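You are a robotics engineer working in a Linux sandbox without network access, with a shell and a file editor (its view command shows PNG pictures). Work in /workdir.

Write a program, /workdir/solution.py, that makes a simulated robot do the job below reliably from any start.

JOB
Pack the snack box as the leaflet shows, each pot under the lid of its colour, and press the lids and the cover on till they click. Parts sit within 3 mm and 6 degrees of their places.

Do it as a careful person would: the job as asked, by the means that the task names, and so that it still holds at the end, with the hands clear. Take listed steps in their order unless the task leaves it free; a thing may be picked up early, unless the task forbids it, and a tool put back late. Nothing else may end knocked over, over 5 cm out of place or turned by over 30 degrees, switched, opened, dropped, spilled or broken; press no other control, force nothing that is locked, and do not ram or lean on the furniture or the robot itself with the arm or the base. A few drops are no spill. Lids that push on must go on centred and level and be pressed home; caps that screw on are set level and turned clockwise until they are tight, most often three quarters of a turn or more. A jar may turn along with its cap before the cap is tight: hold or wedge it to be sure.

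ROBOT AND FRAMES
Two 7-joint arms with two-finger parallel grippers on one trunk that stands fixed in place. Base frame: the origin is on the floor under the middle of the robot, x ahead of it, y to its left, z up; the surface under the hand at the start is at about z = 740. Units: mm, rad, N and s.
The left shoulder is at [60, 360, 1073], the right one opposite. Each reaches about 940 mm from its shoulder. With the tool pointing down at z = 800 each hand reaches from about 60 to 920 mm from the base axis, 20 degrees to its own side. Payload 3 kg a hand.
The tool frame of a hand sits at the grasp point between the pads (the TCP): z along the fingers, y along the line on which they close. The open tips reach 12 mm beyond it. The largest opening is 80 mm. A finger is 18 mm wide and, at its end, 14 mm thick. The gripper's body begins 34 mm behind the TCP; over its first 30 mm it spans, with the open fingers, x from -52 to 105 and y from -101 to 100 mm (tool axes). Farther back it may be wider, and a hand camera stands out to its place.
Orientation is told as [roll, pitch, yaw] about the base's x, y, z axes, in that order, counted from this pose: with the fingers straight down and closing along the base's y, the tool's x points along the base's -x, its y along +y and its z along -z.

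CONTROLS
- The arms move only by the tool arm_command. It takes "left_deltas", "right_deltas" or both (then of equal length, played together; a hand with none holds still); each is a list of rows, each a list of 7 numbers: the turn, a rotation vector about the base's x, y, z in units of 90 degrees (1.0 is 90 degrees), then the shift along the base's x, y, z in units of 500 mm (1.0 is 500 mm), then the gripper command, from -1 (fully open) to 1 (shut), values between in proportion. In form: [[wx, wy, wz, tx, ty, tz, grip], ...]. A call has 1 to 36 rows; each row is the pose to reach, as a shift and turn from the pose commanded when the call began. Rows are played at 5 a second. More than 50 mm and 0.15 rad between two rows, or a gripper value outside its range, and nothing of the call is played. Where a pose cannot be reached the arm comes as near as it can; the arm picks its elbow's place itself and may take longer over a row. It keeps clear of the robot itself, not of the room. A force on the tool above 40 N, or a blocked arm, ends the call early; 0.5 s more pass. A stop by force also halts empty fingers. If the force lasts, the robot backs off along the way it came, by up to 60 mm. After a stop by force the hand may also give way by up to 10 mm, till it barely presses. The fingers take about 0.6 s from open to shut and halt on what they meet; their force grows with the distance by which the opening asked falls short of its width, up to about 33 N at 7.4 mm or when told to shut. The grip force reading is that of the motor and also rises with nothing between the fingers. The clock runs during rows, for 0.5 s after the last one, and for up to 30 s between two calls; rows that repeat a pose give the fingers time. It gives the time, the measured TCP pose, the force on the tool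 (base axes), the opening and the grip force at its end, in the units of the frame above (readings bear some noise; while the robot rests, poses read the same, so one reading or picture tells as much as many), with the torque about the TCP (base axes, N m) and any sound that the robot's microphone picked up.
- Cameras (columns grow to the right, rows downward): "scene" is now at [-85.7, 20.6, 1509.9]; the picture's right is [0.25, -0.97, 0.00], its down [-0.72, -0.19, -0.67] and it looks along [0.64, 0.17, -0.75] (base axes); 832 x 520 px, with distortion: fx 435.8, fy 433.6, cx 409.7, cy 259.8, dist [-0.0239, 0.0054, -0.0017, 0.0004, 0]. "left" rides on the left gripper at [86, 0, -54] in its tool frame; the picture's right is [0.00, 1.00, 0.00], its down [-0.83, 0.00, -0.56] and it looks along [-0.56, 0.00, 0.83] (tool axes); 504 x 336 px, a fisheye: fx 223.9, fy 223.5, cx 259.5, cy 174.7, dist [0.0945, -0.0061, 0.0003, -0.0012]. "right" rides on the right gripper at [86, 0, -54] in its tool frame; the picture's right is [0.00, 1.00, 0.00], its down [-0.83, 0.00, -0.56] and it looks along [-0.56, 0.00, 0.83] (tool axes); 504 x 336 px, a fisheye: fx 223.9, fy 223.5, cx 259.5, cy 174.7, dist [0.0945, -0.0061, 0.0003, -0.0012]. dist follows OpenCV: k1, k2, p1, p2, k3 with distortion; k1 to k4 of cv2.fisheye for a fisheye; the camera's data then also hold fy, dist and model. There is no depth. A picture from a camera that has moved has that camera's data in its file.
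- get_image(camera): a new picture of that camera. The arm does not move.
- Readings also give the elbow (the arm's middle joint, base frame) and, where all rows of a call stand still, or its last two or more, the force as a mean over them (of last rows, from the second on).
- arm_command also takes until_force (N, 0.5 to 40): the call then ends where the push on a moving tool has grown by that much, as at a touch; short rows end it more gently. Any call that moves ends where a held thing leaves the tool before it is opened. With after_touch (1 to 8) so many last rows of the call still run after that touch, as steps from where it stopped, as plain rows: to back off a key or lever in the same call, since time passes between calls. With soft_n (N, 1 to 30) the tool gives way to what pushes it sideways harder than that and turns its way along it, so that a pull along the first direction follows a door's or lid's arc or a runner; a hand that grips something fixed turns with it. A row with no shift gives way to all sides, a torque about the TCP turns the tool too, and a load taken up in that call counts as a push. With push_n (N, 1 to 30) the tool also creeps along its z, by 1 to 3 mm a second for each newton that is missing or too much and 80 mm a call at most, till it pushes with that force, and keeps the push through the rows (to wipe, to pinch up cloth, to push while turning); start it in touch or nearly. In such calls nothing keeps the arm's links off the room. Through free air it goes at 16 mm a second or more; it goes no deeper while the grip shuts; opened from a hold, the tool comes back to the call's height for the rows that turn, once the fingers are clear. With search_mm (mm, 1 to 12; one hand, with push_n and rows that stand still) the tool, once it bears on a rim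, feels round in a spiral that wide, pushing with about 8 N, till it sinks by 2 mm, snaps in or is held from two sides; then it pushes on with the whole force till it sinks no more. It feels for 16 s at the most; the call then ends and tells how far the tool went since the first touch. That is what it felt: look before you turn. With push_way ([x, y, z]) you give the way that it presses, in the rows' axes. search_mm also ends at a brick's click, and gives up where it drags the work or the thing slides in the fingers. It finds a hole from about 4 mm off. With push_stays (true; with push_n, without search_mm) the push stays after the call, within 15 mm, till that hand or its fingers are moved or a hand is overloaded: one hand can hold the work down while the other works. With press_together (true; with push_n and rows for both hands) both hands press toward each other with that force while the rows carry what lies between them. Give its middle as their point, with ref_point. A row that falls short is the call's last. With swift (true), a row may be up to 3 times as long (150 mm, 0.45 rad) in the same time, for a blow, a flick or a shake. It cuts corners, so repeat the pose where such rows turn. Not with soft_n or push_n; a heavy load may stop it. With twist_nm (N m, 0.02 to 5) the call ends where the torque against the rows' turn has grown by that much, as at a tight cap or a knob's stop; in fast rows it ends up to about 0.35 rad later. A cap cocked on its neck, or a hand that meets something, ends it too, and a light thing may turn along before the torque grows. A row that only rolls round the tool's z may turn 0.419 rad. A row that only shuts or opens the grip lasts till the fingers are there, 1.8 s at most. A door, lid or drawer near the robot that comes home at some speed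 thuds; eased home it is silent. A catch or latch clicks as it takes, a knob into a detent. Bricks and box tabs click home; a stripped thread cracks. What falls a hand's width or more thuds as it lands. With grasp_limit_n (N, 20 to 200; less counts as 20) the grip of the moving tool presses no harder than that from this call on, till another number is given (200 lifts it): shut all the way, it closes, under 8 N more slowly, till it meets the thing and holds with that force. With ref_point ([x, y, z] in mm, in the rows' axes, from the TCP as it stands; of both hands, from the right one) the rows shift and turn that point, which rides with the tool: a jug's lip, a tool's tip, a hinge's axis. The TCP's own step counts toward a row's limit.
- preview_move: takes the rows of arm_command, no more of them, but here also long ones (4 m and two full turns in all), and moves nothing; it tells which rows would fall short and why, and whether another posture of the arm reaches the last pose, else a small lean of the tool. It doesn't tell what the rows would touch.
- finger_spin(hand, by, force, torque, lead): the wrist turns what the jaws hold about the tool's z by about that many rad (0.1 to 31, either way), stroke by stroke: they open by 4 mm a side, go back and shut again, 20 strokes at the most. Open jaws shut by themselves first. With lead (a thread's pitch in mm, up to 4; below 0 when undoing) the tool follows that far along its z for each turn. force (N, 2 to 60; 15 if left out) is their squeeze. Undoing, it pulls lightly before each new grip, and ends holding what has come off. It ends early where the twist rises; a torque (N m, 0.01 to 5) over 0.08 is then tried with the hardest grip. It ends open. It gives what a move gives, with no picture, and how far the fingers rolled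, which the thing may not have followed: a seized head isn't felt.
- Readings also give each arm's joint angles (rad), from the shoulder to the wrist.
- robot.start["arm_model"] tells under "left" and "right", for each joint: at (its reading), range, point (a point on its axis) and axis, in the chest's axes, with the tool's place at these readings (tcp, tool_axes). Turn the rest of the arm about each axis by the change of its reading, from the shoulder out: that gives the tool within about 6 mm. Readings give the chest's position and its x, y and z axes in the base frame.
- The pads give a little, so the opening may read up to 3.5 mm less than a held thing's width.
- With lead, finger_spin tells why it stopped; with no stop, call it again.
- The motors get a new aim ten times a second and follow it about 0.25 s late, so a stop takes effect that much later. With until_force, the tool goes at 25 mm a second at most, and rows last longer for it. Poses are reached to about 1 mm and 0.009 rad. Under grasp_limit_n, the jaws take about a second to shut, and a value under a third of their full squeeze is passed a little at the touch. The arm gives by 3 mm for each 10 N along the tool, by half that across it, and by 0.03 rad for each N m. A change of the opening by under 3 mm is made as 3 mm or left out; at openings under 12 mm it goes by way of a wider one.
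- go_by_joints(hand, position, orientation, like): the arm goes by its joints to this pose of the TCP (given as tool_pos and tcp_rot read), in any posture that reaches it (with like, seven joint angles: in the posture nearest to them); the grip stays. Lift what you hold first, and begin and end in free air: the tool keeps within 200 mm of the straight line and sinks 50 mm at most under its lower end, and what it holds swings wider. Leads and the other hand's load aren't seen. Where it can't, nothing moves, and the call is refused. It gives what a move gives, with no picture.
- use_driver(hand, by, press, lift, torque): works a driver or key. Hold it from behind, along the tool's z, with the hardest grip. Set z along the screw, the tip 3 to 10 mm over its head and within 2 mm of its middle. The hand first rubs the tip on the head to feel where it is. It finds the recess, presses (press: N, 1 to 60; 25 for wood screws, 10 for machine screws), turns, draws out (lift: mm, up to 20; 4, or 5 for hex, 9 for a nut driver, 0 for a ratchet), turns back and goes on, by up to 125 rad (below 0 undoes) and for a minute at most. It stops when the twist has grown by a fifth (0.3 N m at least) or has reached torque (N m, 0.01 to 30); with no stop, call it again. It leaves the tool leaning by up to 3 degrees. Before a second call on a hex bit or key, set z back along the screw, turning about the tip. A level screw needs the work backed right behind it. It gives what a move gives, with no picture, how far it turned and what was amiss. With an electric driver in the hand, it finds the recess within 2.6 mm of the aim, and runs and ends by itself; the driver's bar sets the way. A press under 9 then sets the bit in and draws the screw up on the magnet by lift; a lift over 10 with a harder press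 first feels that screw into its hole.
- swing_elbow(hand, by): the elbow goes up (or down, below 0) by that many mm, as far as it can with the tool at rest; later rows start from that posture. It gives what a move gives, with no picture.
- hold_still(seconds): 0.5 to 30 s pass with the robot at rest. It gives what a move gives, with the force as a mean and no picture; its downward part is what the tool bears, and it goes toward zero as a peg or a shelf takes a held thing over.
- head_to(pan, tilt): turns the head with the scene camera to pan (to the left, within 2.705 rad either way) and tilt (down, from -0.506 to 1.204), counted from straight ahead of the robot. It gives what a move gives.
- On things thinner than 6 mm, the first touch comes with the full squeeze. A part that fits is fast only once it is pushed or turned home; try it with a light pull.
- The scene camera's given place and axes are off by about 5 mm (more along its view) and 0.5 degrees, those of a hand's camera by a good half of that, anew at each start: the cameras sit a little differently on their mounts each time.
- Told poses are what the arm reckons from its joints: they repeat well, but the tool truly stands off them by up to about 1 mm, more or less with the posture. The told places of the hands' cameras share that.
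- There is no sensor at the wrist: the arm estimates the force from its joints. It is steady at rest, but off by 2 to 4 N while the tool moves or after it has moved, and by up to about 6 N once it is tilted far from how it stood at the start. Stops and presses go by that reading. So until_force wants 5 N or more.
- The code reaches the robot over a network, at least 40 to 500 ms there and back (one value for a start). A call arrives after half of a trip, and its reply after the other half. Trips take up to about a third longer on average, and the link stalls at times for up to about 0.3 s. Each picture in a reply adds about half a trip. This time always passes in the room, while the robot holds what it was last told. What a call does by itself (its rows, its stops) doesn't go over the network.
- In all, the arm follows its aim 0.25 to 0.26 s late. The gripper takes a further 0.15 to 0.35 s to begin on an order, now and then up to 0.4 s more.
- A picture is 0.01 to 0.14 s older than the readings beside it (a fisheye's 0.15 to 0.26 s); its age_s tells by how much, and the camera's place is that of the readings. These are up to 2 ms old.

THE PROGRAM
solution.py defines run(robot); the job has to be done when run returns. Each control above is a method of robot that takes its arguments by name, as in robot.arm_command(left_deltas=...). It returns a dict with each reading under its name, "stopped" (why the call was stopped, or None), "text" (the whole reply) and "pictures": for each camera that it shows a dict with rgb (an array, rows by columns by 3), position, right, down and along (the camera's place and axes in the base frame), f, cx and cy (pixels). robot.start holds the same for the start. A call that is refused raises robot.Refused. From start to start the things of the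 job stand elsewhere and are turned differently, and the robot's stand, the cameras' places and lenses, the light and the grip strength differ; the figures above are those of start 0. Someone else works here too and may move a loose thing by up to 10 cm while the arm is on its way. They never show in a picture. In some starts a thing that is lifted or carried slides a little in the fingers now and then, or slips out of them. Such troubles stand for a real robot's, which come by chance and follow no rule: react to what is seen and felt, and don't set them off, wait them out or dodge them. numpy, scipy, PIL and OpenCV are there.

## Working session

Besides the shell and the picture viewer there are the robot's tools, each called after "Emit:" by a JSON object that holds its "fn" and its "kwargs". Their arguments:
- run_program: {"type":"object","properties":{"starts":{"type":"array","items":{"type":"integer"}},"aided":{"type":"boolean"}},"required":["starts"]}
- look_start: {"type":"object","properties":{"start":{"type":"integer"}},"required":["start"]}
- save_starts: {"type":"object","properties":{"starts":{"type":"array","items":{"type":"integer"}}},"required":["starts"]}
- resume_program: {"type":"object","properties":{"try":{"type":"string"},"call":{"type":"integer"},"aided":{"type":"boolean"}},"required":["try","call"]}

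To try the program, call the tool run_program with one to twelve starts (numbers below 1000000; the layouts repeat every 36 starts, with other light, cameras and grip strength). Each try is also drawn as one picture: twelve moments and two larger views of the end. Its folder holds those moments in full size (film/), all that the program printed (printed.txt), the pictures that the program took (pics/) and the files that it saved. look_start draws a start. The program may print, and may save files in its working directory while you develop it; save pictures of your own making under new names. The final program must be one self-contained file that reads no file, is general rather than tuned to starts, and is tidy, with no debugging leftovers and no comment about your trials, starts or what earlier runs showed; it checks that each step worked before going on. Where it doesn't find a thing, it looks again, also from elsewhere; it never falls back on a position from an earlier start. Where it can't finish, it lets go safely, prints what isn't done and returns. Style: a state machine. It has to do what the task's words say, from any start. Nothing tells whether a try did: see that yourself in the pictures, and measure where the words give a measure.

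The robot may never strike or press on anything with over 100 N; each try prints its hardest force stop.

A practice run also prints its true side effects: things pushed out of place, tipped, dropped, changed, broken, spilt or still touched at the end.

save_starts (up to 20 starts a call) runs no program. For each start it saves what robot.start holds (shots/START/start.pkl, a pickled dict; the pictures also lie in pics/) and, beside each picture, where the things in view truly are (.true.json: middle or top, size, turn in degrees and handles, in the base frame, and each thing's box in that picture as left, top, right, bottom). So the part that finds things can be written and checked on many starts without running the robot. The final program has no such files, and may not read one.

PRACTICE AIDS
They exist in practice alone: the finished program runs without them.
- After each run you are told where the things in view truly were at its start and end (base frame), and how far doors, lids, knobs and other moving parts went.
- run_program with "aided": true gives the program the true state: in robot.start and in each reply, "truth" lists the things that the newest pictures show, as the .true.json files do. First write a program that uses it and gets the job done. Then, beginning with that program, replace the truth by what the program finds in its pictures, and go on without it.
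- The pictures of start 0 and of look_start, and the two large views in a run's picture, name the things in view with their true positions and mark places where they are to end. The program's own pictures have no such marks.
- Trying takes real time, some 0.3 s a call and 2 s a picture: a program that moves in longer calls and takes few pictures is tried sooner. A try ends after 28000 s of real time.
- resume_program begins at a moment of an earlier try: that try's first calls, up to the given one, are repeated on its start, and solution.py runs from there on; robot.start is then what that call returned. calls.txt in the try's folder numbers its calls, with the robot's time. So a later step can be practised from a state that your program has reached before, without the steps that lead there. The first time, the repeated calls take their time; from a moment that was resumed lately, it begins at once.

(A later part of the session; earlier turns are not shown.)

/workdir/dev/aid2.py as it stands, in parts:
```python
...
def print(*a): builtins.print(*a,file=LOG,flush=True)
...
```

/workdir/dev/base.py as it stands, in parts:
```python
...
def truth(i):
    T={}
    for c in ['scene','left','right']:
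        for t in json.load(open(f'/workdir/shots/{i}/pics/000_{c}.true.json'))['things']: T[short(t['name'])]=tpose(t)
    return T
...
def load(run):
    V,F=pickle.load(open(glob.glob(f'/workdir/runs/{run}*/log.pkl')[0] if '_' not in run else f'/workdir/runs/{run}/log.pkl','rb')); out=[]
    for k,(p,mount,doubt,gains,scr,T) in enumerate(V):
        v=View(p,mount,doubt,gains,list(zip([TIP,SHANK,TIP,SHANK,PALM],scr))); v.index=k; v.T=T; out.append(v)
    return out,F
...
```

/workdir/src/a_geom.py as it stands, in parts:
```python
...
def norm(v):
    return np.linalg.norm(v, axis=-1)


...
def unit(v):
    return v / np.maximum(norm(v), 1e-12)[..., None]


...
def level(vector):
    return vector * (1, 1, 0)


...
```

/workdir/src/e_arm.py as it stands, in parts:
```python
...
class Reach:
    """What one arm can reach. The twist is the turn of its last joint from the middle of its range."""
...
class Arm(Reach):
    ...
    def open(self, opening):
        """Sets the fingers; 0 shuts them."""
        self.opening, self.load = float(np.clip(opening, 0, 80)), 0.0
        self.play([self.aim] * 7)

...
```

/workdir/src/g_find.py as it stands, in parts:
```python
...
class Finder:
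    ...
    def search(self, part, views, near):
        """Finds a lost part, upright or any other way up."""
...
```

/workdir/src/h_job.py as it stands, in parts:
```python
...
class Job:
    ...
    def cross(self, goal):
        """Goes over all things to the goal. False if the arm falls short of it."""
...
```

Emit:
{"fn": "run_program", "kwargs": {"starts": [30,31,32], "aided": true}}

```text
start 30: the program ran to its end; ended at 1144 s after 551 calls; force stops 0; side effects: none; picture: runs/029_start30/film.png
truly, at the start (base frame, mm): teal snack box middle [550.0, 192.0, 757.0], turned 175.0 degrees; white divider middle [731.0, 193.0, 759.0], turned -91.0 degrees; yellow divider middle [775.0, 192.0, 759.0], turned -91.0 degrees; ice pack middle [696.0, 315.0, 763.0], turned 90.0 degrees; green toddler spoon middle [721.0, 546.0, 746.0], turned -6.0 degrees; orange toddler fork middle [817.0, 530.0, 746.0], turned -81.0 degrees; red snack pot middle [588.0, -178.0, 762.0], turned -56.0 degrees; green snack pot middle [497.0, -25.0, 762.0], turned 23.0 degrees; yellow snack pot middle [682.0, 11.0, 762.0], turned 158.0 degrees; purple snack pot middle [388.0, -58.0, 762.0], turned -55.0 degrees; red pot lid middle [708.0, -199.0, 745.0], turned -9.0 degrees; green pot lid middle [801.0, 72.0, 745.0], turned -171.0 degrees; yellow pot lid middle [778.0, -44.0, 745.0], turned 70.0 degrees; purple pot lid middle [698.0, -76.0, 745.0], turned -2.0 degrees; snack box cover middle [549.0, 520.0, 776.0], turned 133.0 degrees; small drainer middle [753.0, 192.0, 746.0], turned -91.0 degrees
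truly, at the end (base frame, mm): teal snack box middle [555.0, 190.0, 757.0], turned 175.0 degrees; white divider middle [604.0, 186.0, 759.0], turned -5.0 degrees; yellow divider middle [604.0, 186.0, 759.0], turned -95.0 degrees; ice pack middle [524.0, 193.0, 767.0], turned 175.0 degrees; green toddler spoon middle [492.0, 194.0, 774.0], turned 175.0 degrees; orange toddler fork middle [459.0, 197.0, 774.0], turned 175.0 degrees; red snack pot middle [634.0, 155.0, 766.0], turned -31.0 degrees; green snack pot middle [540.0, 19.0, 762.0], turned -66.0 degrees; yellow snack pot middle [682.0, 11.0, 762.0], turned 158.0 degrees; purple snack pot middle [388.0, -58.0, 762.0], turned -55.0 degrees; red pot lid middle [708.0, -199.0, 745.0], turned -9.0 degrees; green pot lid middle [801.0, 72.0, 745.0], turned -171.0 degrees; yellow pot lid middle [778.0, -44.0, 745.0], turned 70.0 degrees; purple pot lid middle [698.0, -76.0, 745.0], turned -2.0 degrees; snack box cover middle [492.0, 442.0, 776.0], turned 130.0 degrees; small drainer middle [753.0, 192.0, 746.0], turned -91.0 degrees
e "solution.py", line 1426, in run
    state = getattr(self, state.name.lower())()
  File "solution.py", line 1980, in g
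    for p in _up: _log('  INSPECT', p.name, p.packed, 'misfit %.2f' % self.world.misfit(p), _rel(p))
                                                                      ~~~~~~~~~~~~~~~~~^^^
  File "solution.py", line 1019, in misfit
    off = inverse(self.box.at @ part.seat) @ part.at
          ~~~~~~~~~~~~~~~~~~~~~~~~~~~~~~~~~^~~~~~~~~
ValueError: matmul: Input operand 1 does not have enough dimensions (has 0, gufunc core with signature (n?,k),(k,m?)->(n?,m?) requires 1)

start 31: the program ran to its end; ended at 709 s after 335 calls; force stops 0; side effects: none; picture: runs/029_start31/film.png
truly, at the start (base frame, mm): teal snack box middle [501.0, 220.0, 757.0], turned -172.0 degrees; white divider middle [688.0, 155.0, 759.0], turned -80.0 degrees; yellow divider middle [731.0, 163.0, 759.0], turned -80.0 degrees; ice pack middle [714.0, 343.0, 763.0], turned -163.0 degrees; green toddler spoon middle [649.0, 493.0, 746.0], turned -8.0 degrees; orange toddler fork middle [790.0, 353.0, 746.0], turned -160.0 degrees; red snack pot middle [538.0, 76.0, 762.0], turned 50.0 degrees; green snack pot middle [562.0, -10.0, 762.0], turned 171.0 degrees; yellow snack pot middle [747.0, -3.0, 762.0], turned -167.0 degrees; purple snack pot middle [599.0, -132.0, 762.0], turned -158.0 degrees; red pot lid middle [469.0, -145.0, 745.0], turned -126.0 degrees; green pot lid middle [764.0, -294.0, 745.0], turned 59.0 degrees; yellow pot lid middle [726.0, -157.0, 745.0], turned -86.0 degrees; purple pot lid middle [581.0, -241.0, 745.0], turned 180.0 degrees; snack box cover middle [491.0, 509.0, 776.0], turned 117.0 degrees; small drainer middle [709.0, 159.0, 746.0], turned -80.0 degrees
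truly, at the end (base frame, mm): teal snack box middle [475.0, 215.0, 757.0], turned 179.0 degrees; white divider middle [524.0, 214.0, 759.0], turned 0.0 degrees; yellow divider middle [524.0, 215.0, 759.0], turned -90.0 degrees; ice pack middle [445.0, 214.0, 767.0], turned 179.0 degrees; green toddler spoon middle [411.0, 215.0, 774.0], turned 179.0 degrees; orange toddler fork middle [475.0, 225.0, 779.0], turned 173.0 degrees; red snack pot middle [538.0, 76.0, 762.0], turned 50.0 degrees; green snack pot middle [562.0, -10.0, 762.0], turned 171.0 degrees; yellow snack pot middle [747.0, -3.0, 762.0], turned -167.0 degrees; purple snack pot middle [599.0, -132.0, 762.0], turned -158.0 degrees; red pot lid middle [469.0, -145.0, 745.0], turned -126.0 degrees; green pot lid middle [764.0, -294.0, 745.0], turned 59.0 degrees; yellow pot lid middle [726.0, -157.0, 745.0], turned -86.0 degrees; purple pot lid middle [581.0, -241.0, 745.0], turned 180.0 degrees; snack box cover middle [491.0, 509.0, 776.0], turned 117.0 degrees
Giving up: the fork can't be put in its place
Not in place: fork, red pot, green pot, yellow pot, purple pot, red lid, green lid, yellow lid, purple lid, cover

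start 32: the program ran to its end; ended at 2161 s after 956 calls; force stops 13, the hardest at 52 N; side effects: none; picture: runs/029_start32/film.png
truly, at the start (base frame, mm): teal snack box middle [491.0, 223.0, 757.0], turned 153.0 degrees; white divider middle [733.0, 170.0, 759.0], turned -76.0 degrees; yellow divider middle [775.0, 181.0, 759.0], turned -76.0 degrees; ice pack middle [759.0, 311.0, 763.0], turned -104.0 degrees; green toddler spoon middle [694.0, 553.0, 746.0], turned -5.0 degrees; orange toddler fork middle [817.0, 579.0, 746.0], turned -144.0 degrees; red snack pot middle [749.0, -128.0, 762.0], turned 86.0 degrees; green snack pot middle [566.0, -27.0, 762.0], turned 96.0 degrees; yellow snack pot middle [657.0, -57.0, 762.0], turned -74.0 degrees; purple snack pot middle [480.0, -103.0, 762.0], turned 3.0 degrees; red pot lid middle [526.0, -219.0, 745.0], turned -127.0 degrees; green pot lid middle [767.0, 57.0, 745.0], turned 12.0 degrees; yellow pot lid middle [821.0, -232.0, 745.0], turned -124.0 degrees; purple pot lid middle [630.0, -165.0, 745.0], turned 5.0 degrees; snack box cover middle [564.0, 506.0, 776.0], turned -82.0 degrees; small drainer middle [754.0, 176.0, 746.0], turned -76.0 degrees
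truly, at the end (base frame, mm): teal snack box middle [494.0, 223.0, 757.0], turned 153.0 degrees; white divider middle [538.0, 200.0, 759.0], turned -27.0 degrees; yellow divider middle [538.0, 200.0, 759.0], turned -117.0 degrees; ice pack middle [467.0, 238.0, 767.0], turned 152.0 degrees; green toddler spoon middle [438.0, 252.0, 774.0], turned 153.0 degrees; orange toddler fork middle [409.0, 267.0, 774.0], turned 153.0 degrees; red snack pot middle [553.0, 158.0, 766.0], turned 113.0 degrees; green snack pot middle [498.0, 185.0, 766.0], turned 114.0 degrees; yellow snack pot middle [582.0, 211.0, 766.0], turned -144.0 degrees; purple snack pot middle [525.0, 243.0, 766.0], turned 104.0 degrees; red pot lid middle [553.0, 158.0, 786.0], turned -88.0 degrees; green pot lid middle [497.0, 190.0, 793.0], turned 126.0 degrees; yellow pot lid middle [821.0, -232.0, 745.0], turned -124.0 degrees; purple pot lid middle [630.0, -165.0, 745.0], turned 5.0 degrees; snack box cover middle [564.0, 506.0, 776.0], turned -82.0 degrees
Giving up: the green lid can't be put in its place
Not in place: green pot, green lid, yellow lid, purple lid, cover
```

```bash
cd /workdir; python3 dev/sum.py 029
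```

```text
029_start30 
  wd: sur PAl 0 DROP rec fin DRllean14 dra 0 fin DRl dra 0 fin PAl -0 han unw ins 22 0 -0 0.06 
  yd: see PAl 1 DROP rec fin loc+91/90 loc+90/90 PArlean28 -0 han unw ins 29 -1 -1 0.15 
  ip: see PAl 0 DROP rec fin loc+90/90 loc+90/90 see PAl 0 han sta -3 fin loc+ PAl 0 ins 21 0 0.13 
  spo: PAl 0 DROP rec fin loc+162/162 loc+163/162 see PAllean17 9 7 fin loc+162/162 loc+162/162 PAllean18 2 han sta 1 fin loc+ PAl -0 ins 0 0.99 
  for: PAl 0 DROP rec fin loc+0/0 loc+0/0 see PAl -0 ins 0 BAD 0.63 PAl -0 ins 0 BAD 0.70 PAl -0 ins -0 BAD 0.78 PAl 0 ins 0 0.46 
  gp: PAl 1 DROP rec fin loc+180/180 loc+180/180 see Traceback (most recent call last): ValueError: matmul: Input operand 1 does not have enough dimensions (has 0, gufunc core with signatu real 862 cpu 63
029_start31 
  wd: sur PAl -0 DROP rec fin PAllean31 unw -0 han unw ins 1 1 0.03 
  yd: see unw PAl -0 DROP rec fin loc+6/6 loc+6/6 PAllean6 0 ins 30 15 0 -0 0.11 
  ip: see PAl 0 DROP rec fin loc+6/6 loc+6/6 PAllean6 unw 0 ins 1 0.47 
  spo: see PAl 0 DROP rec fin loc+7/3 loc+6/3 PAllean6 0 ins 18 0.18 
  for: see PAl 0 DROP rec fin loc+6/6 unw loc+6/6 STllean27 0 fin loc+6/6 loc+6/6 STllean29 0 fin loc+6/6 loc+90/6 fin real 519 cpu 56
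029_start32 
  wd: sur PAl 0 DROP rec fin PAl 1 ins -0 -0 0.05 
  yd: see PAl -0 DROP rec fin loc+0/0 loc+0/0 see PAl -1 ins 31 22 1 1 0.10 
  ip: PAl -0 DROP rec fin unw loc+90/90 loc+90/90 see unw PAl 1 han unw sta unw 0 fin loc+ PAl -1 ins 0 0.33 
  spo: PAl -0 DROP rec fin loc+0/0 loc+0/0 see PAl 0 ins -0 0.29 
  for: PAl 0 DROP rec fin loc+0/0 loc+0/0 see PAl 0 ins -0 0.12 
  yp: PAl 0 DROP rec fin loc- loc+0/0 loc+0/0 see INSPECT red pot False misfit 1.68 true [3.5 4.2 0.0] yaw 0 tilt 0 
  gl: PAl -0 DROP rec fin unw loc+21/21 loc+160/21 PAllean20 0 han sta 1 fin loc+ see PAl 0 ins 8 pre 1 STOP#590(the force on the tool pa) BAD 3.03 PAl -0 ins 8 pre 1 STOP#620(the force on the tool pa) BAD 2.67 PAllean1 0 ins 8 pre 1 STOP#650(the force on the tool pa) BAD 2.75 PAllean1 -0 ins 8 pre 1 STOP#680(the force on the tool pa) BAD 3.14 PAllean2 0 ins 9 pre 1 STOP#710(the force on the tool pa) BAD 2.88 PAllean
```

```bash
cd /workdir; awk '/^NEXT spoon/{c++} c>=1' runs/029_start31/log.txt | grep -n "" | sed -n '/DROP/,$p' | cut -c1-200 | tail -n 95; cat dev/last.py
```

```text
67:    #261 l 14 d [61.0 -58.2 36.4] -> [494.6 203.1 876.4] F [-1.0 -0.3 1.1] w 17.2 J [-0.1 0.1 0.5]  
68:    #263 l 16 d [-10.7 24.6 -0.0] -> [483.7 227.6 876.0] F [-0.7 -1.4 0.7] w 17.2 J [-0.3 0.1 0.6]  
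69:    #265 l 16 d [22.4 14.8 0.1] -> [506.4 242.1 876.7] F [-0.8 -0.6 0.0] w 17.2 J [-0.5 0.1 0.7]  
70:   fit box v[85, 86, 87] s0.95 n498 moved [0.0 0.4 -0.4] err [0.7 0.2 0.2] yaw 0.2 tilt 0/0 
71:   fit yellow divider v[85, 86, 87] s0.94 n301 moved [-0.0 -0.0 0.9] err [0.1 0.0 1.6] yaw -0.6 tilt 1/0 
72:   fit yellow divider v[85, 86, 87] s0.94 n299 moved [0.1 -0.4 1.0] err [0.2 -0.5 1.6] yaw -0.5 tilt 1/0 
73:   fit ice pack v[85, 86, 87] s0.93 n184 moved [-0.4 -1.6 0.9] err [0.6 -0.2 0.9] yaw 0.0 tilt 0/0 
74:   fit ice pack v[85, 86, 87] s0.90 n182 moved [-2.6 -1.7 1.5] err [-0.3 -0.2 1.5] yaw 0.0 tilt 3/0 
75:   fit spoon v[85, 86, 87] s0.84 n306 moved [0.2 -0.7 1.2] err [0.2 -0.1 0.9] yaw 0.1 tilt 0/0 
76:   fit spoon v[85, 86, 87] s0.85 n307 moved [-0.2 -0.8 1.4] err [0.2 -0.1 1.1] yaw 0.1 tilt 3/0 
77:  INSPECT yellow divider True misfit 0.13 true [0.0 0.4 0.0] yaw 1 tilt 0
78:  INSPECT ice pack True misfit 0.51 true [1.2 -0.4 0.0] yaw 0 tilt 0
79:  INSPECT spoon True misfit 0.25 true [0.3 0.5 0.0] yaw 1 tilt 0
80:NEXT fork left #266 t560
81:PLAN fork left #266 t560
82:  pick PACK left c2 lean0 slack67 open36 [-16.1 0.0 15.0]
83:APPROACH fork left #266 t560
84:    #267 l 12 d [279.7 126.2 -61.3] -> [785.1 368.9 814.8] F [0.3 -1.3 -0.8] w 36.2 J [-0.3 0.9 0.4]  
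85:   fit fork v[88] s0.86 n111 moved [-1.5 1.0 0.0] err [-0.1 1.5 0.0] yaw 0.1 tilt 0/0 
86:GRASP fork left #268 t564
87:    #269 l 3 d [-1.3 0.9 -9.9] -> [784.1 369.5 805.4] F [-0.4 -0.9 1.0] w 36.2 J [-0.3 0.9 0.4]  
88:    #270 l 13 d [0.1 0.0 -50.1] -> [784.8 369.3 755.2] F [-1.1 -0.9 0.7] w 36.2 J [-0.3 1.0 0.3]  
89:  LOW 0.2
90:   fit fork v[89] s0.95 n94 moved [-0.5 0.1 0.1] err [-0.6 1.6 0.1] yaw 0.1 tilt 0/0 
91:    #272 l 3 d [-0.6 0.2 0.1] -> [783.8 370.0 755.3] F [-0.1 -1.4 0.1] w 36.2 J [-0.3 1.0 0.3]  
92:    #273 l 7 d [0.0 0.0 0.0] -> [783.7 369.9 755.2] F [-0.2 -1.5 0.2] w 13.2 J [-0.3 1.0 0.3]  
93:    #274 l 6 d [0.0 0.0 20.0] -> [783.9 370.1 774.9] F [-0.5 0.6 -0.5] w 13.2 J [-0.3 1.0 0.4]  
94:CARRY fork left #274 t575
95:  DROP at 22/23
96:    #275 l 18 d [-298.1 -113.1 64.9] -> [486.0 257.5 839.6] F [0.0 0.4 0.5] w 13.2 J [-0.4 0.2 0.6]  
97:    #276 l 9 d [-79.6 -30.4 -17.3] -> [406.7 226.5 822.8] F [-1.5 -0.8 0.8] w 33.2 J [-0.3 0.1 0.6]  
98:RECOVER fork left #276 t581
99:    #277 l 8 d [0.0 0.0 50.0] -> [406.4 226.6 872.5] F [0.0 -0.6 -0.7] w 33.2 J [-0.4 -0.1 0.8]  
100:    #278 l 7 d [0.0 0.0 0.0] -> [406.5 226.6 872.4] F [-0.1 -0.5 -0.7] w 80.0 J [-0.4 -0.1 0.8]  
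101:FIND fork left #278 t586
102:    #279 l 7 d [6.5 65.5 50.4] -> [412.8 291.3 923.3] F [-0.6 -1.4 -0.3] w 80.0 J [-0.3 -0.4 0.6]  
103:    #281 l 15 d [-67.6 -41.8 49.9] -> [345.4 249.6 972.5] F [-0.8 0.5 1.0] w 80.0 J [-0.3 -0.8 0.8]  
104:    #283 l 15 d [22.3 -76.3 -49.9] -> [367.5 173.7 923.1] F [-0.8 -0.9 0.9] w 80.0 J [-0.6 -0.8 1.3]  
105:   locate fork True tumbled [0.24 0.30 0.24 0.27 0.30 0.31 0.23 0.27 0.27 0.23 0.56 0.56 0.67 0.56 0.57 0.36 0.55 0.47 0.56 0.37 0.00] err [0.5 0.4 1.4] yaw -0.1 tilt 6/6 2s
106:    #285 l 13 d [202.4 186.4 87.0] -> [569.9 360.0 1010.1] F [-0.3 -1.2 1.3] w 80.0 J [-1.3 -0.1 1.3]  
107:  UNWIND
108:    #287 l 14 d [-134.6 -145.9 -127.8] -> [485.5 214.2 882.2] F [-1.5 0.6 0.9] w 80.0 J [0.2 0.1 0.1]  
109:    #289 l 16 d [-11.1 24.2 0.0] -> [474.7 239.1 882.5] F [-0.9 -1.6 1.3] w 80.0 J [0.1 0.0 0.2]  
110:    #291 l 16 d [22.1 14.8 -0.1] -> [496.6 253.4 882.0] F [-0.4 0.6 0.0] w 80.0 J [0.1 0.1 0.2]  
111:   locate fork True tumbled [0.20 0.20 0.13 0.24 0.23 0.14 0.15 0.08 0.09 0.11 0.43 0.70 0.59 0.40 0.32 0.39 0.38 0.43 0.39 0.70 0.70 0.00] err [0.4 0.7 0.2] yaw -0.2 tilt 6/6 3s
112:PLAN fork left #292 t616
113:  pick STAGE left c21 lean27 slack394 open61 [-44.4 0.0 16.9]
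114:APPROACH fork left #292 t616
115:    #293 l 11 d [-9.1 24.7 -36.7] -> [487.5 278.1 845.6] F [-1.2 1.0 0.7] w 61.0 J [0.2 0.1 0.0]  
116:   fit fork v[96] s0.95 n83 moved [0.0 0.8 0.0] err [0.4 1.5 0.2] yaw -0.3 tilt 6/6 
117:GRASP fork left #294 t622
118:    #295 l 3 d [0.1 0.7 -10.0] -> [487.2 278.7 835.5] F [-0.7 0.8 0.6] w 61.0 J [0.2 0.2 -0.0]  
119:    #296 l 12 d [0.1 -0.0 -50.0] -> [487.6 278.9 786.0] F [0.3 -1.0 0.4] w 61.0 J [0.2 0.3 -0.0]  
120:  LOW 0.5
121:   fit fork v[97] s1.00 n55 moved [-0.5 0.6 0.0] err [-0.1 2.1 0.2] yaw -0.3 tilt 6/6 
122:    #298 l 3 d [-0.5 0.6 -0.1] -> [487.3 279.2 785.5] F [0.1 0.1 0.2] w 61.0 J [0.2 0.3 -0.0]  
123:    #299 l 7 d [0.0 0.0 0.0] -> [488.2 279.4 786.1] F [3.5 0.7 2.3] w 23.0 J [0.2 0.3 -0.0]  
124:    #300 l 7 d [0.0 0.0 0.0] -> [487.3 279.2 785.1] F [0.4 1.0 0.6] w 61.0 J [0.2 0.3 -0.0]  
125:    #301 l 7 d [0.0 0.0 40.0] -> [486.8 279.0 824.9] F [-1.4 0.9 1.6] w 61.0 J [0.2 0.2 -0.0]  
126:FIND fork left #301 t635
127:    #302 l 12 d [7.3 20.7 121.8] -> [494.2 298.9 947.1] F [-0.3 -0.5 -0.1] w 61.0 J [0.1 -0.1 0.0]  
128:    #304 l 15 d [-63.8 -47.4 0.0] -> [430.4 252.4 947.0] F [-0.8 0.3 1.3] w 61.0 J [0.1 -0.3 0.2]  
129:    #306 l 15 d [28.9 -74.3 0.0] -> [459.6 178.0 947.0] F [-1.8 0.4 -0.3] w 61.0 J [-0.1 -0.1 0.5]  
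130:   locate fork True tumbled [0.13 0.21 0.11 0.18 0.21 0.11 0.22 0.20 0.14 0.27 0.60 0.51 0.50 0.49 0.66 0.50 0.29 0.49 0.49 0.60 0.00] err [0.7 0.2 0.9] yaw -0.1 tilt 6/6 2s
131:    #308 l 6 d [22.1 33.5 -65.5] -> [481.1 211.7 881.4] F [-0.8 -0.3 0.5] w 61.0 J [-0.1 0.1 0.5]  
132:    #310 l 16 d [-10.8 24.4 0.1] -> [470.8 236.1 881.7] F [-0.8 -0.9 0.5] w 61.0 J [-0.2 0.0 0.5]  
133:    #312 l 16 d [22.2 14.9 -0.0] -> [492.8 250.9 881.4] F [-0.8 -1.7 0.0] w 61.0 J [-0.2 0.1 0.5]  
134:   locate fork True tumbled [0.25 0.20 0.08 0.13 0.19 0.17 0.11 0.15 0.10 0.13 0.57 0.49 0.47 0.48 0.43 0.27 0.34 0.35 0.33 0.76 0.76 0.00] err [0.4 0.4 0.2] yaw -0.3 tilt 6/6 3s
135:PLAN fork left #313 t658
136:  pick STAGE left c21 lean29 slack399 open61 [-44.4 0.0 16.9]
137:APPROACH fork left #313 t658
138:    #314 l 11 d [-8.9 24.7 -35.9] -> [484.2 275.5 845.7] F [-1.6 0.8 0.6] w 61.0 J [-0.1 0.1 0.3]  
139:   fit fork v[104] s0.91 n77 moved [-0.1 1.0 0.0] err [0.2 1.4 0.2] yaw -0.3 tilt 6/6 
140:GRASP fork left #315 t664
141:    #316 l 3 d [-0.1 1.0 -10.0] -> [483.8 276.4 835.4] F [-1.0 0.9 2.9] w 61.0 J [-0.1 0.2 0.3]  
142:    #317 l 12 d [0.0 0.1 -49.9] -> [483.8 276.5 786.0] F [-0.9 -0.9 0.8] w 61.0 J [-0.1 0.3 0.3]  
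143:  LOW 0.2
144:   fit fork v[105] s1.00 n55 moved [0.0 0.9 0.0] err [0.2 2.3 0.2] yaw -0.4 tilt 6/6 
145:    #319 l 3 d [0.1 0.9 -0.1] -> [483.9 277.5 786.2] F [-1.3 -1.1 0.7] w 61.0 J [-0.1 0.3 0.3]  
146:    #320 l 7 d [0.0 0.0 0.0] -> [484.1 277.7 786.7] F [1.2 0.6 2.4] w 17.8 J [-0.1 0.3 0.3]  
147:    #321 l 7 d [0.0 0.0 0.0] -> [483.9 277.5 785.3] F [-0.9 -0.2 0.1] w 60.2 J [-0.1 0.3 0.3]  
148:    #322 l 7 d [0.0 0.0 40.0] -> [483.6 277.5 825.3] F [-0.3 -0.1 1.3] w 60.2 J [-0.1 0.2 0.3]  
149:FIND fork left #322 t677
150:    #323 l 13 d [7.4 20.5 121.5] -> [491.5 297.3 947.9] F [-0.7 0.0 -0.5] w 60.2 J [-0.1 -0.1 0.3]  
151:    #325 l 15 d [-64.2 -47.0 -0.2] -> [427.6 251.4 947.0] F [-0.3 1.1 -0.3] w 60.2 J [-0.2 -0.3 0.5]  
152:    #327 l 15 d [28.2 -74.6 0.0] -> [455.3 176.7 946.9] F [-1.9 0.7 1.3] w 60.2 J [-0.4 -0.2 0.8]  
153:   locate fork True tumbled [0.00 0.17 0.00 0.56 0.00 0.00 0.00 0.13 0.09 0.22 0.66 0.48 0.76 0.56 0.52 0.56 0.68 0.77 0.00 0.48 0.00] err [0.2 -0.2 0.5] yaw -0.5 tilt 6/6 2s
154:    #329 l 6 d [10.3 29.8 -65.8] -> [466.0 206.2 881.3] F [0.2 -0.9 0.3] w 60.2 J [-0.5 0.0 0.9]  
155:    #331 l 16 d [-10.5 24.7 0.0] -> [455.0 231.1 881.5] F [-0.1 -1.7 0.8] w 60.2 J [-0.5 -0.0 0.8]  
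156:    #333 l 16 d [22.6 14.4 -0.0] -> [478.0 245.1 881.2] F [-0.6 -0.9 1.2] w 60.2 J [-0.5 0.0 0.7]  
157:   locate fork True tumbled [0.68 0.13 0.00 0.00 0.00 0.16 0.00 0.00 0.40 0.09] err [5.1 -9.3 -28.1] yaw -180.0 tilt 90/6 1s
158:PLAN fork left #334 t701
159:FINISH fork left #334 t701
160:    #335 l 19 d [-77.9 274.6 118.7] -> [399.5 520.2 999.6] F [-0.1 -1.1 1.0] w 60.2 J [-0.9 -0.5 0.5]  
161:real 519 cpu 56
# usage: last.py run name view... : crops round a thing's true place
exec(open('/workdir/dev/base.py').read())
V,F=load(sys.argv[1]); name=sys.argv[2]; ims=[]
for k in sys.argv[3:]:
    v=V[int(k)]; T={}
    for w in V[:v.index+1]: T.update(w.T)
    t=T[name]; u=v.project(np.array(t['centre']))[0].astype(int); im=np.clip(v.rgb*1.1,0,255).astype(np.uint8)
    u=np.clip(u,0,[im.shape[1],im.shape[0]])
    ims.append(cv2.resize(cv2.copyMakeBorder(im,105,105,105,105,0)[u[1]:u[1]+210,u[0]:u[0]+210],None,fx=1.5,fy=1.5,interpolation=cv2.INTER_CUBIC))
    print(v.index,t)
mosaic(ims,4)
```

```bash
cd /workdir; python3 dev/last.py 029_start31 fork 93 95 96 97 101 105 109 111 | cut -c1-150 | head -3
```

```text
93 {'name': 'orange toddler fork', 'centre': [494.0, 232.0, 779.0], 'size': [22.0, 114.0, 12.0], 'yaw': -173.0, 'tilt': 6, 'foot_top_z': [767.0, 791.0
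95 {'name': 'orange toddler fork', 'centre': [494.0, 232.0, 779.0], 'size': [22.0, 114.0, 12.0], 'yaw': -173.0, 'tilt': 6, 'foot_top_z': [767.0, 791.0
96 {'name': 'orange toddler fork', 'centre': [494.0, 232.0, 779.0], 'size': [22.0, 114.0, 12.0], 'yaw': -173.0, 'tilt': 6, 'foot_top_z': [767.0, 791.0
```

View /workdir/v/a.png

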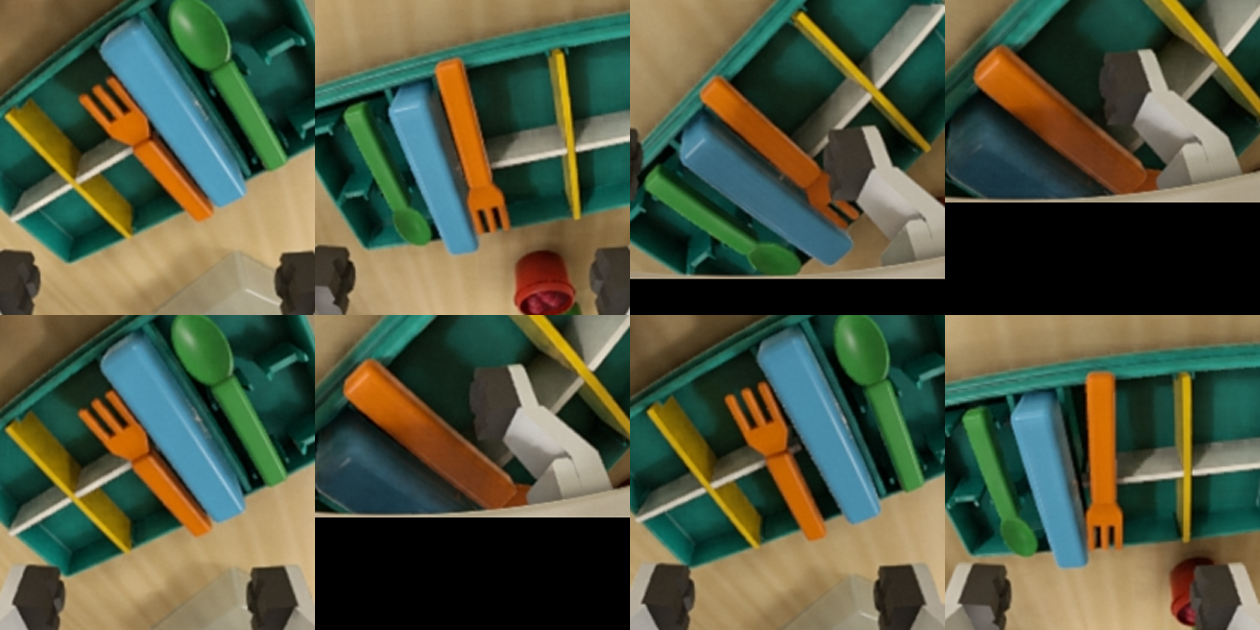

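```bash
cd /workdir; grep -n "RESULT\|INSPECT" runs/029_start30/log.txt | tail -n 22 | cut -c1-140; tail -n 32 runs/029_start30/log.txt | grep fit | cut -c1-150; grep -n "fit fork\|fit spoon" runs/029_start30/log.txt | cut -c1-130 | sed -n 4,40p
```

```text
282:INSPECT ice pack left #215 t462
289:  INSPECT yellow divider True misfit 0.11 true [-0.3 0.2 0.0] yaw 0 tilt 0
321:INSPECT ice pack left #245 t518
328:  INSPECT yellow divider True misfit 0.11 true [-0.3 0.2 0.0] yaw 0 tilt 0
402:  RESULT ice pack True misfit 0.13 seen [0.1 0.2 -0.0] true [-0.3 -0.1 0.0] yaw 0 tilt 0
434:INSPECT spoon left #326 t694
443:  INSPECT yellow divider True misfit 0.09 true [-0.3 0.2 0.0] yaw 0 tilt 0
444:  INSPECT ice pack True misfit 0.12 true [-0.3 -0.1 0.0] yaw 0 tilt 0
536:  RESULT spoon True misfit 0.99 seen [2.6 -1.4 0.0] true [2.6 -0.0 0.0] yaw 0 tilt 0
568:INSPECT fork left #423 t905
579:  INSPECT yellow divider True misfit 0.14 true [0.7 0.2 0.0] yaw 0 tilt 0
580:  INSPECT ice pack True misfit 0.07 true [0.6 0.9 0.0] yaw 0 tilt 0
581:  INSPECT spoon True misfit 0.85 true [2.6 -0.0 0.0] yaw 0 tilt 0
614:  RESULT fork False misfit 0.63 seen [1.9 -0.1 0.0] true [2.5 -1.2 0.0] yaw 0 tilt 0
647:  RESULT fork False misfit 0.70 seen [2.1 -0.1 0.0] true [2.5 -1.2 0.0] yaw 0 tilt 0
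680:  RESULT fork False misfit 0.78 seen [2.3 0.5 0.0] true [2.4 -0.2 0.0] yaw 0 tilt 0
713:  RESULT fork True misfit 0.46 seen [1.4 0.2 0.0] true [1.4 -0.2 0.0] yaw 0 tilt 0
747:  RESULT red pot True misfit 0.97 seen [0.5 -3.1 -0.0] true [0.3 -3.0 0.0] yaw 0 tilt 0
780:INSPECT green pot left #545 t1133
793:  INSPECT ice pack True misfit 0.03 true [-0.3 -0.1 0.0] yaw 0 tilt 0
794:  INSPECT spoon True misfit 0.72 true [1.5 0.9 0.0] yaw 0 tilt 0
802:    for p in _up: _log('  INSPECT', p.name, p.packed, 'misfit %.2f' % self.world.misfit(p), _rel(p))
   fit box v[166, 167, 168] s0.87 n505 moved [0.8 -1.2 -1.1] err [0.6 -0.3 -0.2] yaw 0.0 tilt 0/0 
   fit ice pack v[166, 167, 168] s0.99 n186 moved [-0.0 0.0 0.8] err [0.7 -0.6 0.5] yaw 0.2 tilt 0/0 
   fit ice pack v[166, 167, 168] s0.99 n187 moved [-0.1 -0.0 1.0] err [0.7 -0.6 0.8] yaw 0.2 tilt 0/0 
   fit spoon v[166, 167, 168] s0.85 n309 moved [-0.0 -2.2 1.0] err [-0.2 -0.5 0.7] yaw -0.1 tilt 0/0 
   fit spoon v[166, 167, 168] s0.82 n311 moved [0.1 -2.1 1.1] err [-0.2 -0.4 0.8] yaw -0.1 tilt 1/0 
   fit fork v[166, 167, 168] s0.62 n415 moved [-0.6 -1.4 1.8] err [0.3 -0.2 1.5] yaw -0.3 tilt 1/0 
   fit fork v[166, 167, 168] s0.61 n415 moved [-0.2 -1.4 2.6] err [0.4 -0.1 2.2] yaw -0.4 tilt 3/0 
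   fit red pot v[166, 167, 168] s0.85 n249 moved [-0.1 2.5 -0.5] err [0.2 -0.8 -0.7] tilt 1/0 
   fit red pot v[166, 167, 168] s0.86 n257 moved [0.9 1.9 -0.8] err [0.6 -1.0 -1.1] tilt 3/0 
  INSPECT ice pack True misfit 0.03 true [-0.3 -0.1 0.0] yaw 0 tilt 0
  INSPECT spoon True misfit 0.72 true [1.5 0.9 0.0] yaw 0 tilt 0
    for p in _up: _log('  INSPECT', p.name, p.packed, 'misfit %.2f' % self.world.misfit(p), _rel(p))
  File "solution.py", line 1019, in misfit
471:   fit spoon v[111] s0.83 n95 moved [0.5 0.0 0.1] err [0.7 -1.0 0.4] yaw -178.6 tilt 162/162 
476:   fit spoon v[112] s0.59 n74 moved [-1.5 0.5 -0.0] err [-0.8 0.4 0.4] yaw 179.1 tilt 162/162 
486:   fit spoon v[113] s0.96 n112 moved [0.4 -1.3 0.8] err [-0.0 -1.5 1.3] yaw 98.7 tilt 93/96 
509:   fit spoon v[117] s0.95 n94 moved [0.9 -0.5 0.0] err [0.7 -0.2 0.1] yaw 0.4 tilt 0/0 
514:   fit spoon v[118] s0.88 n81 moved [0.4 -0.2 0.0] err [1.1 -0.4 0.1] yaw 0.4 tilt 0/0 
521:   fit spoon v[119] s1.00 n114 moved [-0.1 0.2 0.1] err [0.9 1.4 0.2] yaw -0.3 tilt 0/0 
522:   fit spoon v[119] s1.00 n114 moved [-0.1 0.3 0.2] err [0.9 1.5 0.4] yaw -0.3 tilt 0/0 
523:   fit spoon v[119] s0.99 n115 moved [-0.1 0.6 0.5] err [0.9 1.8 0.6] yaw -0.3 tilt 0/0 
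534:   fit spoon v[120, 121] s0.96 n198 moved [-1.6 -2.5 0.1] err [0.5 -0.1 0.1] yaw -0.1 tilt 1/0 
535:   fit spoon v[120, 121] s0.94 n200 moved [-1.2 -2.5 0.0] err [0.6 -0.1 0.1] yaw -0.1 tilt 4/0 
542:   fit fork v[122] s0.82 n115 moved [-1.8 0.8 -0.0] err [-0.7 -0.1 -0.1] yaw 0.2 tilt 0/0 
547:   fit fork v[123] s0.93 n94 moved [-0.1 -0.0 0.1] err [-0.9 -0.1 -0.1] yaw 0.3 tilt 0/0 
577:   fit spoon v[130, 131, 132] s0.86 n309 moved [-1.0 -2.3 1.0] err [0.3 0.2 0.6] yaw -0.1 tilt 1/0 
578:   fit spoon v[130, 131, 132] s0.84 n308 moved [-0.8 -2.1 1.2] err [0.3 0.4 0.7] yaw -0.0 tilt 1/0 
587:   fit fork v[133] s0.84 n113 moved [-0.1 -0.2 -0.0] err [-0.6 -0.8 -0.0] yaw -0.1 tilt 0/0 
592:   fit fork v[134] s0.94 n94 moved [-0.6 0.4 0.0] err [-1.2 -0.4 0.0] yaw -0.2 tilt 0/0 
599:   fit fork v[135] s1.00 n154 moved [-0.2 0.3 -0.0] err [0.5 1.1 -0.1] yaw 0.2 tilt 0/0 
600:   fit fork v[135] s1.00 n154 moved [-0.2 0.2 -0.1] err [0.5 1.0 -0.2] yaw 0.2 tilt 0/0 
601:   fit fork v[135] s0.96 n154 moved [-0.1 1.2 0.6] err [0.6 1.9 0.6] yaw 0.2 tilt 1/0 
612:   fit fork v[136, 137] s0.80 n248 moved [-0.3 -1.9 -1.5] err [0.6 -0.1 -1.2] yaw -0.1 tilt 0/0 
613:   fit fork v[136, 137] s0.81 n247 moved [-0.2 -1.9 -1.6] err [0.6 -0.2 -1.3] yaw -0.1 tilt 0/0 
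620:   fit fork v[138] s0.92 n113 moved [0.4 0.9 -0.0] err [1.0 0.8 0.4] yaw -0.1 tilt 0/0 
625:   fit fork v[139] s0.86 n92 moved [0.1 0.3 0.0] err [1.1 1.1 0.4] yaw -0.1 tilt 0/0 
632:   fit fork v[140] s1.00 n155 moved [-0.1 1.2 -0.1] err [0.9 1.1 -0.0] yaw -0.3 tilt 0/1 
633:   fit fork v[140] s1.00 n156 moved [-0.1 1.0 -0.4] err [0.9 0.9 -0.4] yaw -0.3 tilt 0/1 
634:   fit fork v[140] s1.00 n157 moved [-0.0 1.7 0.2] err [0.9 1.6 0.2] yaw -0.3 tilt 1/1 
645:   fit fork v[141, 142] s0.82 n253 moved [-0.3 -2.1 -1.7] err [0.2 -0.3 -1.0] yaw -0.4 tilt 0/0 
646:   fit fork v[141, 142] s0.82 n252 moved [-0.2 -2.1 -1.8] err [0.3 -0.3 -1.1] yaw -0.4 tilt 0/0 
653:   fit fork v[143] s0.90 n115 moved [0.4 0.9 -0.0] err [0.6 0.7 0.7] yaw -0.4 tilt 0/0 
658:   fit fork v[144] s0.92 n93 moved [0.2 0.0 0.0] err [0.8 0.7 0.7] yaw -0.4 tilt 0/0 
665:   fit fork v[145] s0.98 n155 moved [-0.1 0.5 -0.1] err [1.0 0.9 1.2] yaw -0.2 tilt 0/0 
666:   fit fork v[145] s1.00 n151 moved [-0.2 0.1 -0.7] err [0.9 0.5 0.6] yaw -0.2 tilt 0/0 
667:   fit fork v[145] s0.96 n152 moved [-0.1 0.9 -0.2] err [1.0 1.2 1.1] yaw -0.3 tilt 0/0 
678:   fit fork v[146, 147] s0.83 n252 moved [0.3 -2.4 -1.7] err [0.6 -0.7 -0.7] yaw -0.4 tilt 0/0 
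679:   fit fork v[146, 147] s0.83 n251 moved [0.3 -2.4 -1.8] err [0.7 -0.7 -0.8] yaw -0.4 tilt 1/0 
686:   fit fork v[148] s0.92 n115 moved [0.0 0.7 -0.0] err [0.7 -0.0 0.9] yaw -0.4 tilt 0/0 
691:   fit fork v[149] s0.91 n93 moved [0.4 0.6 0.0] err [1.1 0.6 1.0] yaw -0.4 tilt 0/0 
```

```bash
cd /workdir; sed -n '515,536p;594,614p' runs/029_start30/log.txt | cut -c1-170; cat dev/t26.py
```

```text
    #387 l 3 d [0.5 -0.1 0.0] -> [480.7 44.9 755.0] F [0.5 0.1 -2.1] w 36.1 J [0.2 0.6 0.4]  
    #388 l 7 d [0.0 0.0 0.0] -> [481.7 45.2 755.1] F [0.2 -0.6 -1.5] w 13.0 J [0.2 0.6 0.4]  
    #389 l 6 d [0.0 0.0 20.0] -> [481.6 44.9 775.2] F [1.5 -0.1 -1.9] w 13.0 J [0.2 0.6 0.4]  
CARRY spoon left #389 t843
    #390 l 14 d [6.5 167.3 47.7] -> [488.0 212.3 822.9] F [0.1 -0.8 -1.2] w 13.0 J [-0.1 0.3 0.4]  
INSERT spoon left #390 t846
   fit spoon v[119] s1.00 n114 moved [-0.1 0.2 0.1] err [0.9 1.4 0.2] yaw -0.3 tilt 0/0 
   fit spoon v[119] s1.00 n114 moved [-0.1 0.3 0.2] err [0.9 1.5 0.4] yaw -0.3 tilt 0/0 
   fit spoon v[119] s0.99 n115 moved [-0.1 0.6 0.5] err [0.9 1.8 0.6] yaw -0.3 tilt 0/0 
   fit box v[119] s0.91 n196 moved [0.5 -0.4 0.2] err [0.8 -0.6 0.4] yaw -0.0 tilt 0/0 
    #392 l 5 d [0.5 -0.6 -23.9] -> [487.9 211.8 798.9] F [-0.5 1.4 -1.9] w 13.0 J [-0.1 0.3 0.3]  
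    #393 l 17 d [0.1 -0.0 -23.0] -> [488.3 211.0 783.0] F [0.8 -0.7 -0.2] w 13.0 J [-0.0 0.4 0.3] STOP row 12 the force on the tool changed b 
  LOW 0.1
    #394 l 7 d [0.0 0.0 0.0] -> [488.3 211.0 783.0] F [1.0 0.0 0.1] w 16.9 J [-0.0 0.4 0.3]  
    #395 l 7 d [0.0 0.0 40.0] -> [488.5 211.7 823.0] F [-1.0 -0.7 -1.5] w 16.9 J [-0.1 0.3 0.4]  
CHECK spoon left #395 t855
    #396 l 5 d [0.1 0.5 17.1] -> [488.7 211.8 840.3] F [0.2 1.7 -3.5] w 16.9 J [-0.1 0.2 0.4]  
    #398 l 15 d [0.1 0.1 -0.0] -> [488.5 212.3 839.8] F [0.0 0.3 -0.9] w 16.9 J [0.1 0.2 0.2]  
   fit box v[120, 121] s0.90 n338 moved [3.2 -0.1 -0.0] err [2.0 -0.7 0.4] yaw -0.0 tilt 0/0 
   fit spoon v[120, 121] s0.96 n198 moved [-1.6 -2.5 0.1] err [0.5 -0.1 0.1] yaw -0.1 tilt 1/0 
   fit spoon v[120, 121] s0.94 n200 moved [-1.2 -2.5 0.0] err [0.6 -0.1 0.1] yaw -0.1 tilt 4/0 
  RESULT spoon True misfit 0.99 seen [2.6 -1.4 0.0] true [2.6 -0.0 0.0] yaw 0 tilt 0
    #436 l 7 d [0.0 0.0 0.0] -> [787.4 517.8 754.9] F [0.1 0.3 -0.4] w 13.0 J [-0.1 1.1 -0.2]  
    #437 l 6 d [0.0 0.0 20.0] -> [787.5 518.0 775.4] F [1.1 1.0 -1.5] w 13.0 J [-0.1 1.0 -0.2]  
CARRY fork left #437 t932
    #438 l 27 d [-328.5 -303.5 47.3] -> [458.6 214.1 822.4] F [1.6 -0.8 0.0] w 13.0 J [0.2 0.2 0.1]  
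INSERT fork left #438 t938
   fit fork v[135] s1.00 n154 moved [-0.2 0.3 -0.0] err [0.5 1.1 -0.1] yaw 0.2 tilt 0/0 
   fit fork v[135] s1.00 n154 moved [-0.2 0.2 -0.1] err [0.5 1.0 -0.2] yaw 0.2 tilt 0/0 
   fit fork v[135] s0.96 n154 moved [-0.1 1.2 0.6] err [0.6 1.9 0.6] yaw 0.2 tilt 1/0 
   fit box v[135] s0.89 n130 moved [-0.8 -0.5 0.3] err [0.2 -1.0 0.1] yaw -0.2 tilt 0/0 
    #440 l 5 d [-0.6 -0.3 -23.7] -> [458.2 213.9 798.8] F [0.3 1.9 0.9] w 13.0 J [0.2 0.3 0.1]  
    #441 l 17 d [-0.0 0.0 -23.0] -> [458.2 214.3 782.9] F [1.3 -0.2 -0.9] w 13.0 J [0.2 0.3 0.1] STOP row 13 the force on the tool changed b 
  LOW 0.2
    #442 l 7 d [0.0 0.0 0.0] -> [458.2 214.3 782.9] F [0.0 -0.4 -2.0] w 16.9 J [0.2 0.3 0.1]  
    #443 l 7 d [0.0 0.0 40.0] -> [457.5 214.2 823.0] F [0.7 1.1 0.0] w 16.9 J [0.2 0.2 0.1]  
CHECK fork left #443 t947
    #444 l 5 d [-0.5 -0.1 16.7] -> [456.9 213.9 839.7] F [0.6 0.1 -2.2] w 16.9 J [0.2 0.1 0.2]  
    #446 l 15 d [-0.5 -0.2 -0.0] -> [457.3 213.6 839.7] F [-0.7 -0.2 -1.1] w 16.9 J [0.3 0.1 0.0]  
   fit box v[136, 137] s0.89 n264 moved [1.3 0.2 0.6] err [-0.4 -0.8 0.7] yaw -0.1 tilt 0/0 
   fit fork v[136, 137] s0.80 n248 moved [-0.3 -1.9 -1.5] err [0.6 -0.1 -1.2] yaw -0.1 tilt 0/0 
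   fit fork v[136, 137] s0.81 n247 moved [-0.2 -1.9 -1.6] err [0.6 -0.2 -1.3] yaw -0.1 tilt 0/0 
  RESULT fork False misfit 0.63 seen [1.9 -0.1 0.0] true [2.5 -1.2 0.0] yaw 0 tilt 0
import re,glob,collections
S=collections.defaultdict(list)
for f in sorted(glob.glob('/workdir/runs/02[1-7]*/log.txt')):
    st=None; last={}
    for l in open(f):
        if l[0]!=' ': st=l.split()[0]; last={}
        m=re.match(r'   fit (.*?) v\[.*?\] s(\S+) n(\d+).*tilt \d+/(\d+)',l)
        if m and st in('CHECK','INSPECT') and m[1]!='box' and m[1] not in last:
            last[m[1]]=1; t=int(m[4]); k=m[1].split()[-1]
            S[st,k].append((float(m[2]),int(m[3]),t))
for k,v in sorted(S.items()):
    v.sort(); print(k,len(v),' '.join('%.2f/%d%s'%(s,n,'' if t<3 else '(t%d)'%t) for s,n,t in v[:12]),'| odd:',' '.join('%.2f(t%d)'%(s,t) for s,n,t in v[12:] if t>2))
```

```bash
cd /workdir; for p in spoon fork "ice pack"; do echo "$p"; for f in runs/0{1[5-9],2[0-9]}*/log.txt; do grep -m1 "RESULT $p" $f | sed -E 's/.*seen \[(\S+) (\S+) .*true \[(\S+) (\S+) .*/\1|\3/' ; done | tr '\n' ' '; echo; done
```

```text
spoon
-1.6|-1.6 -1.6|-2.0 -1.6|-1.4 -1.2|-1.1 0.8|0.3 0.5|-0.5 0.8|1.5 -0.1|0.2 -1.2|-1.8 -1.5|-0.0 1.6|2.5 0.2|0.2 0.2|-0.2 -1.0|-0.6 -1.5|-1.4 1.5|2.0 -0.9|-1.4 -0.0|1.2 -0.4|0.7 1.8|1.7 -0.1|-0.9 -0.9|-1.3 -0.2|-0.4 2.6|2.6 0.2|0.3 -0.4|-0.9 
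fork
-0.2|0.0 -0.1|-0.6 1.1|2.0 1.0|1.3 -1.1|-1.6 0.7|0.8 1.0|1.7 0.8|2.3 1.4|1.3 -0.9|-0.5 1.5|2.8 0.7|0.4 1.4|1.1 2.4|3.1 -0.1|1.7 -0.1|1.0 -0.9|-1.2 0.0|0.5 1.9|3.4 1.4|0.3 -0.2|-0.0 0.3|0.7 1.9|2.5 -0.3|0.3 
ice pack
-0.2|-0.6 1.2|1.3 1.1|2.4 0.4|0.5 1.0|0.6 1.1|1.2 1.1|1.2 -1.3|-0.7 0.1|-0.1 0.3|0.8 -1.3|0.2 -1.0|-1.4 -1.1|-1.0 0.0|0.7 0.3|0.6 0.5|0.3 -1.3|-1.6 -0.2|-0.2 -0.4|0.1 -0.9|-0.4 0.9|0.6 0.3|0.3 -0.9|-2.0 -0.8|-0.1 0.1|-0.3 1.1|2.2 -1.0|-1.1 
```

```bash
cd /workdir; cat > dev/t31.py <<'EOF'
exec(open('/workdir/dev/base.py').read())
import re,collections
S=collections.defaultdict(list)
for f in sorted(glob.glob('/workdir/runs/02[0-9]*/log.txt'))+sorted(glob.glob('/workdir/runs/03[0-9]*/log.txt')):
    if len(sys.argv)>1 and f.split('/')[3][:3]<sys.argv[1]: continue
    i=int(re.search(r'start(\d+)',f)[1])%36; B=truth(i)['box']; done=set()
    for l in open(f):
        if l[0]!=' ' and '#' in l: side=l.split()[-3]
        m=re.match(r'  RESULT (.*?) (True|False) misfit \S+ seen \[(\S+) (\S+) ',l)
        if m and m[1] not in done:
            done.add(m[1]); k=m[1].split()[-1]; d=B[:3,:3]@(float(m[3]),float(m[4]),0); o=unit(level(B[:3,3]-Reach(side).shoulder))
            S[k].append((d@o,d@np.cross(Z,o)))
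for k,v in S.items(): v=np.array(v); print(k,len(v),'outward,side mean',v.mean(0).round(2),'sd',v.std(0).round(2),'max',norm(v).max().round(1))
EOF
python3 dev/t31.py
```

```text
divider 54 outward,side mean [ 0.11 -0.22] sd [0.69 1.07] max 7.0
pack 25 outward,side mean [ 0.09 -0.2 ] sd [0.6  0.67] max 1.4
spoon 24 outward,side mean [-0.26  0.14] sd [0.92 0.85] max 3.0
fork 22 outward,side mean [ 0.11 -0.33] sd [0.82 0.86] max 2.5
pot 78 outward,side mean [ 0.7  -0.01] sd [0.87 1.04] max 3.1
lid 74 outward,side mean [0.12 0.06] sd [1.11 1.24] max 4.2
cover 13 outward,side mean [ 0.41 -0.53] sd [0.35 0.37] max 1.4
```

```bash
cd /workdir; cat > dev/t32.py <<'EOF'
exec(open('/workdir/dev/base.py').read())
import re,collections
S=collections.defaultdict(list)
for f in sorted(glob.glob('/workdir/runs/02[3-9]*/log.txt')):
    try: V,F=pickle.load(open(f[:-3]+'pkl','rb'))
    except Exception: continue
    st=None; b0=None
    for l in open(f):
        if l[0]!=' ' and '#' in l: st=l.split()[0]; name=l.split()[-4]; side=l.split()[-3]
        m=re.match(r'   fit box v\[(\d+)',l)
        if m and 'box' in V[int(m[1])][5]:
            c=np.array(V[int(m[1])][5]['box']['centre'])
            if st=='INSERT': b0=c
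            elif st=='CHECK' and b0 is not None:
                o=unit(level(c-Reach(side).shoulder)); S[name].append(((c-b0)@o,(c-b0)@np.cross(Z,o))); b0=None
    del V,F
for k,v in S.items(): v=np.array(v); print(k,len(v),'box moved outward,side mean',v.mean(0).round(2),'sd',v.std(0).round(2),'max',norm(v).max().round(1))
EOF
python3 dev/t32.py
```

```text
divider 38 box moved outward,side mean [0.19 0.05] sd [0.97 1.06] max 3.2
pack 17 box moved outward,side mean [ 0.21 -0.06] sd [0.41 0.29] max 1.4
spoon 17 box moved outward,side mean [0.87 0.13] sd [1.3  1.52] max 4.0
fork 27 box moved outward,side mean [-0.05 -0.02] sd [0.56 0.52] max 2.0
pot 54 box moved outward,side mean [-0.01 -0.05] sd [0.26 0.2 ] max 2.0
lid 62 box moved outward,side mean [ 0.03 -0.01] sd [0.35 0.23] max 1.4
```

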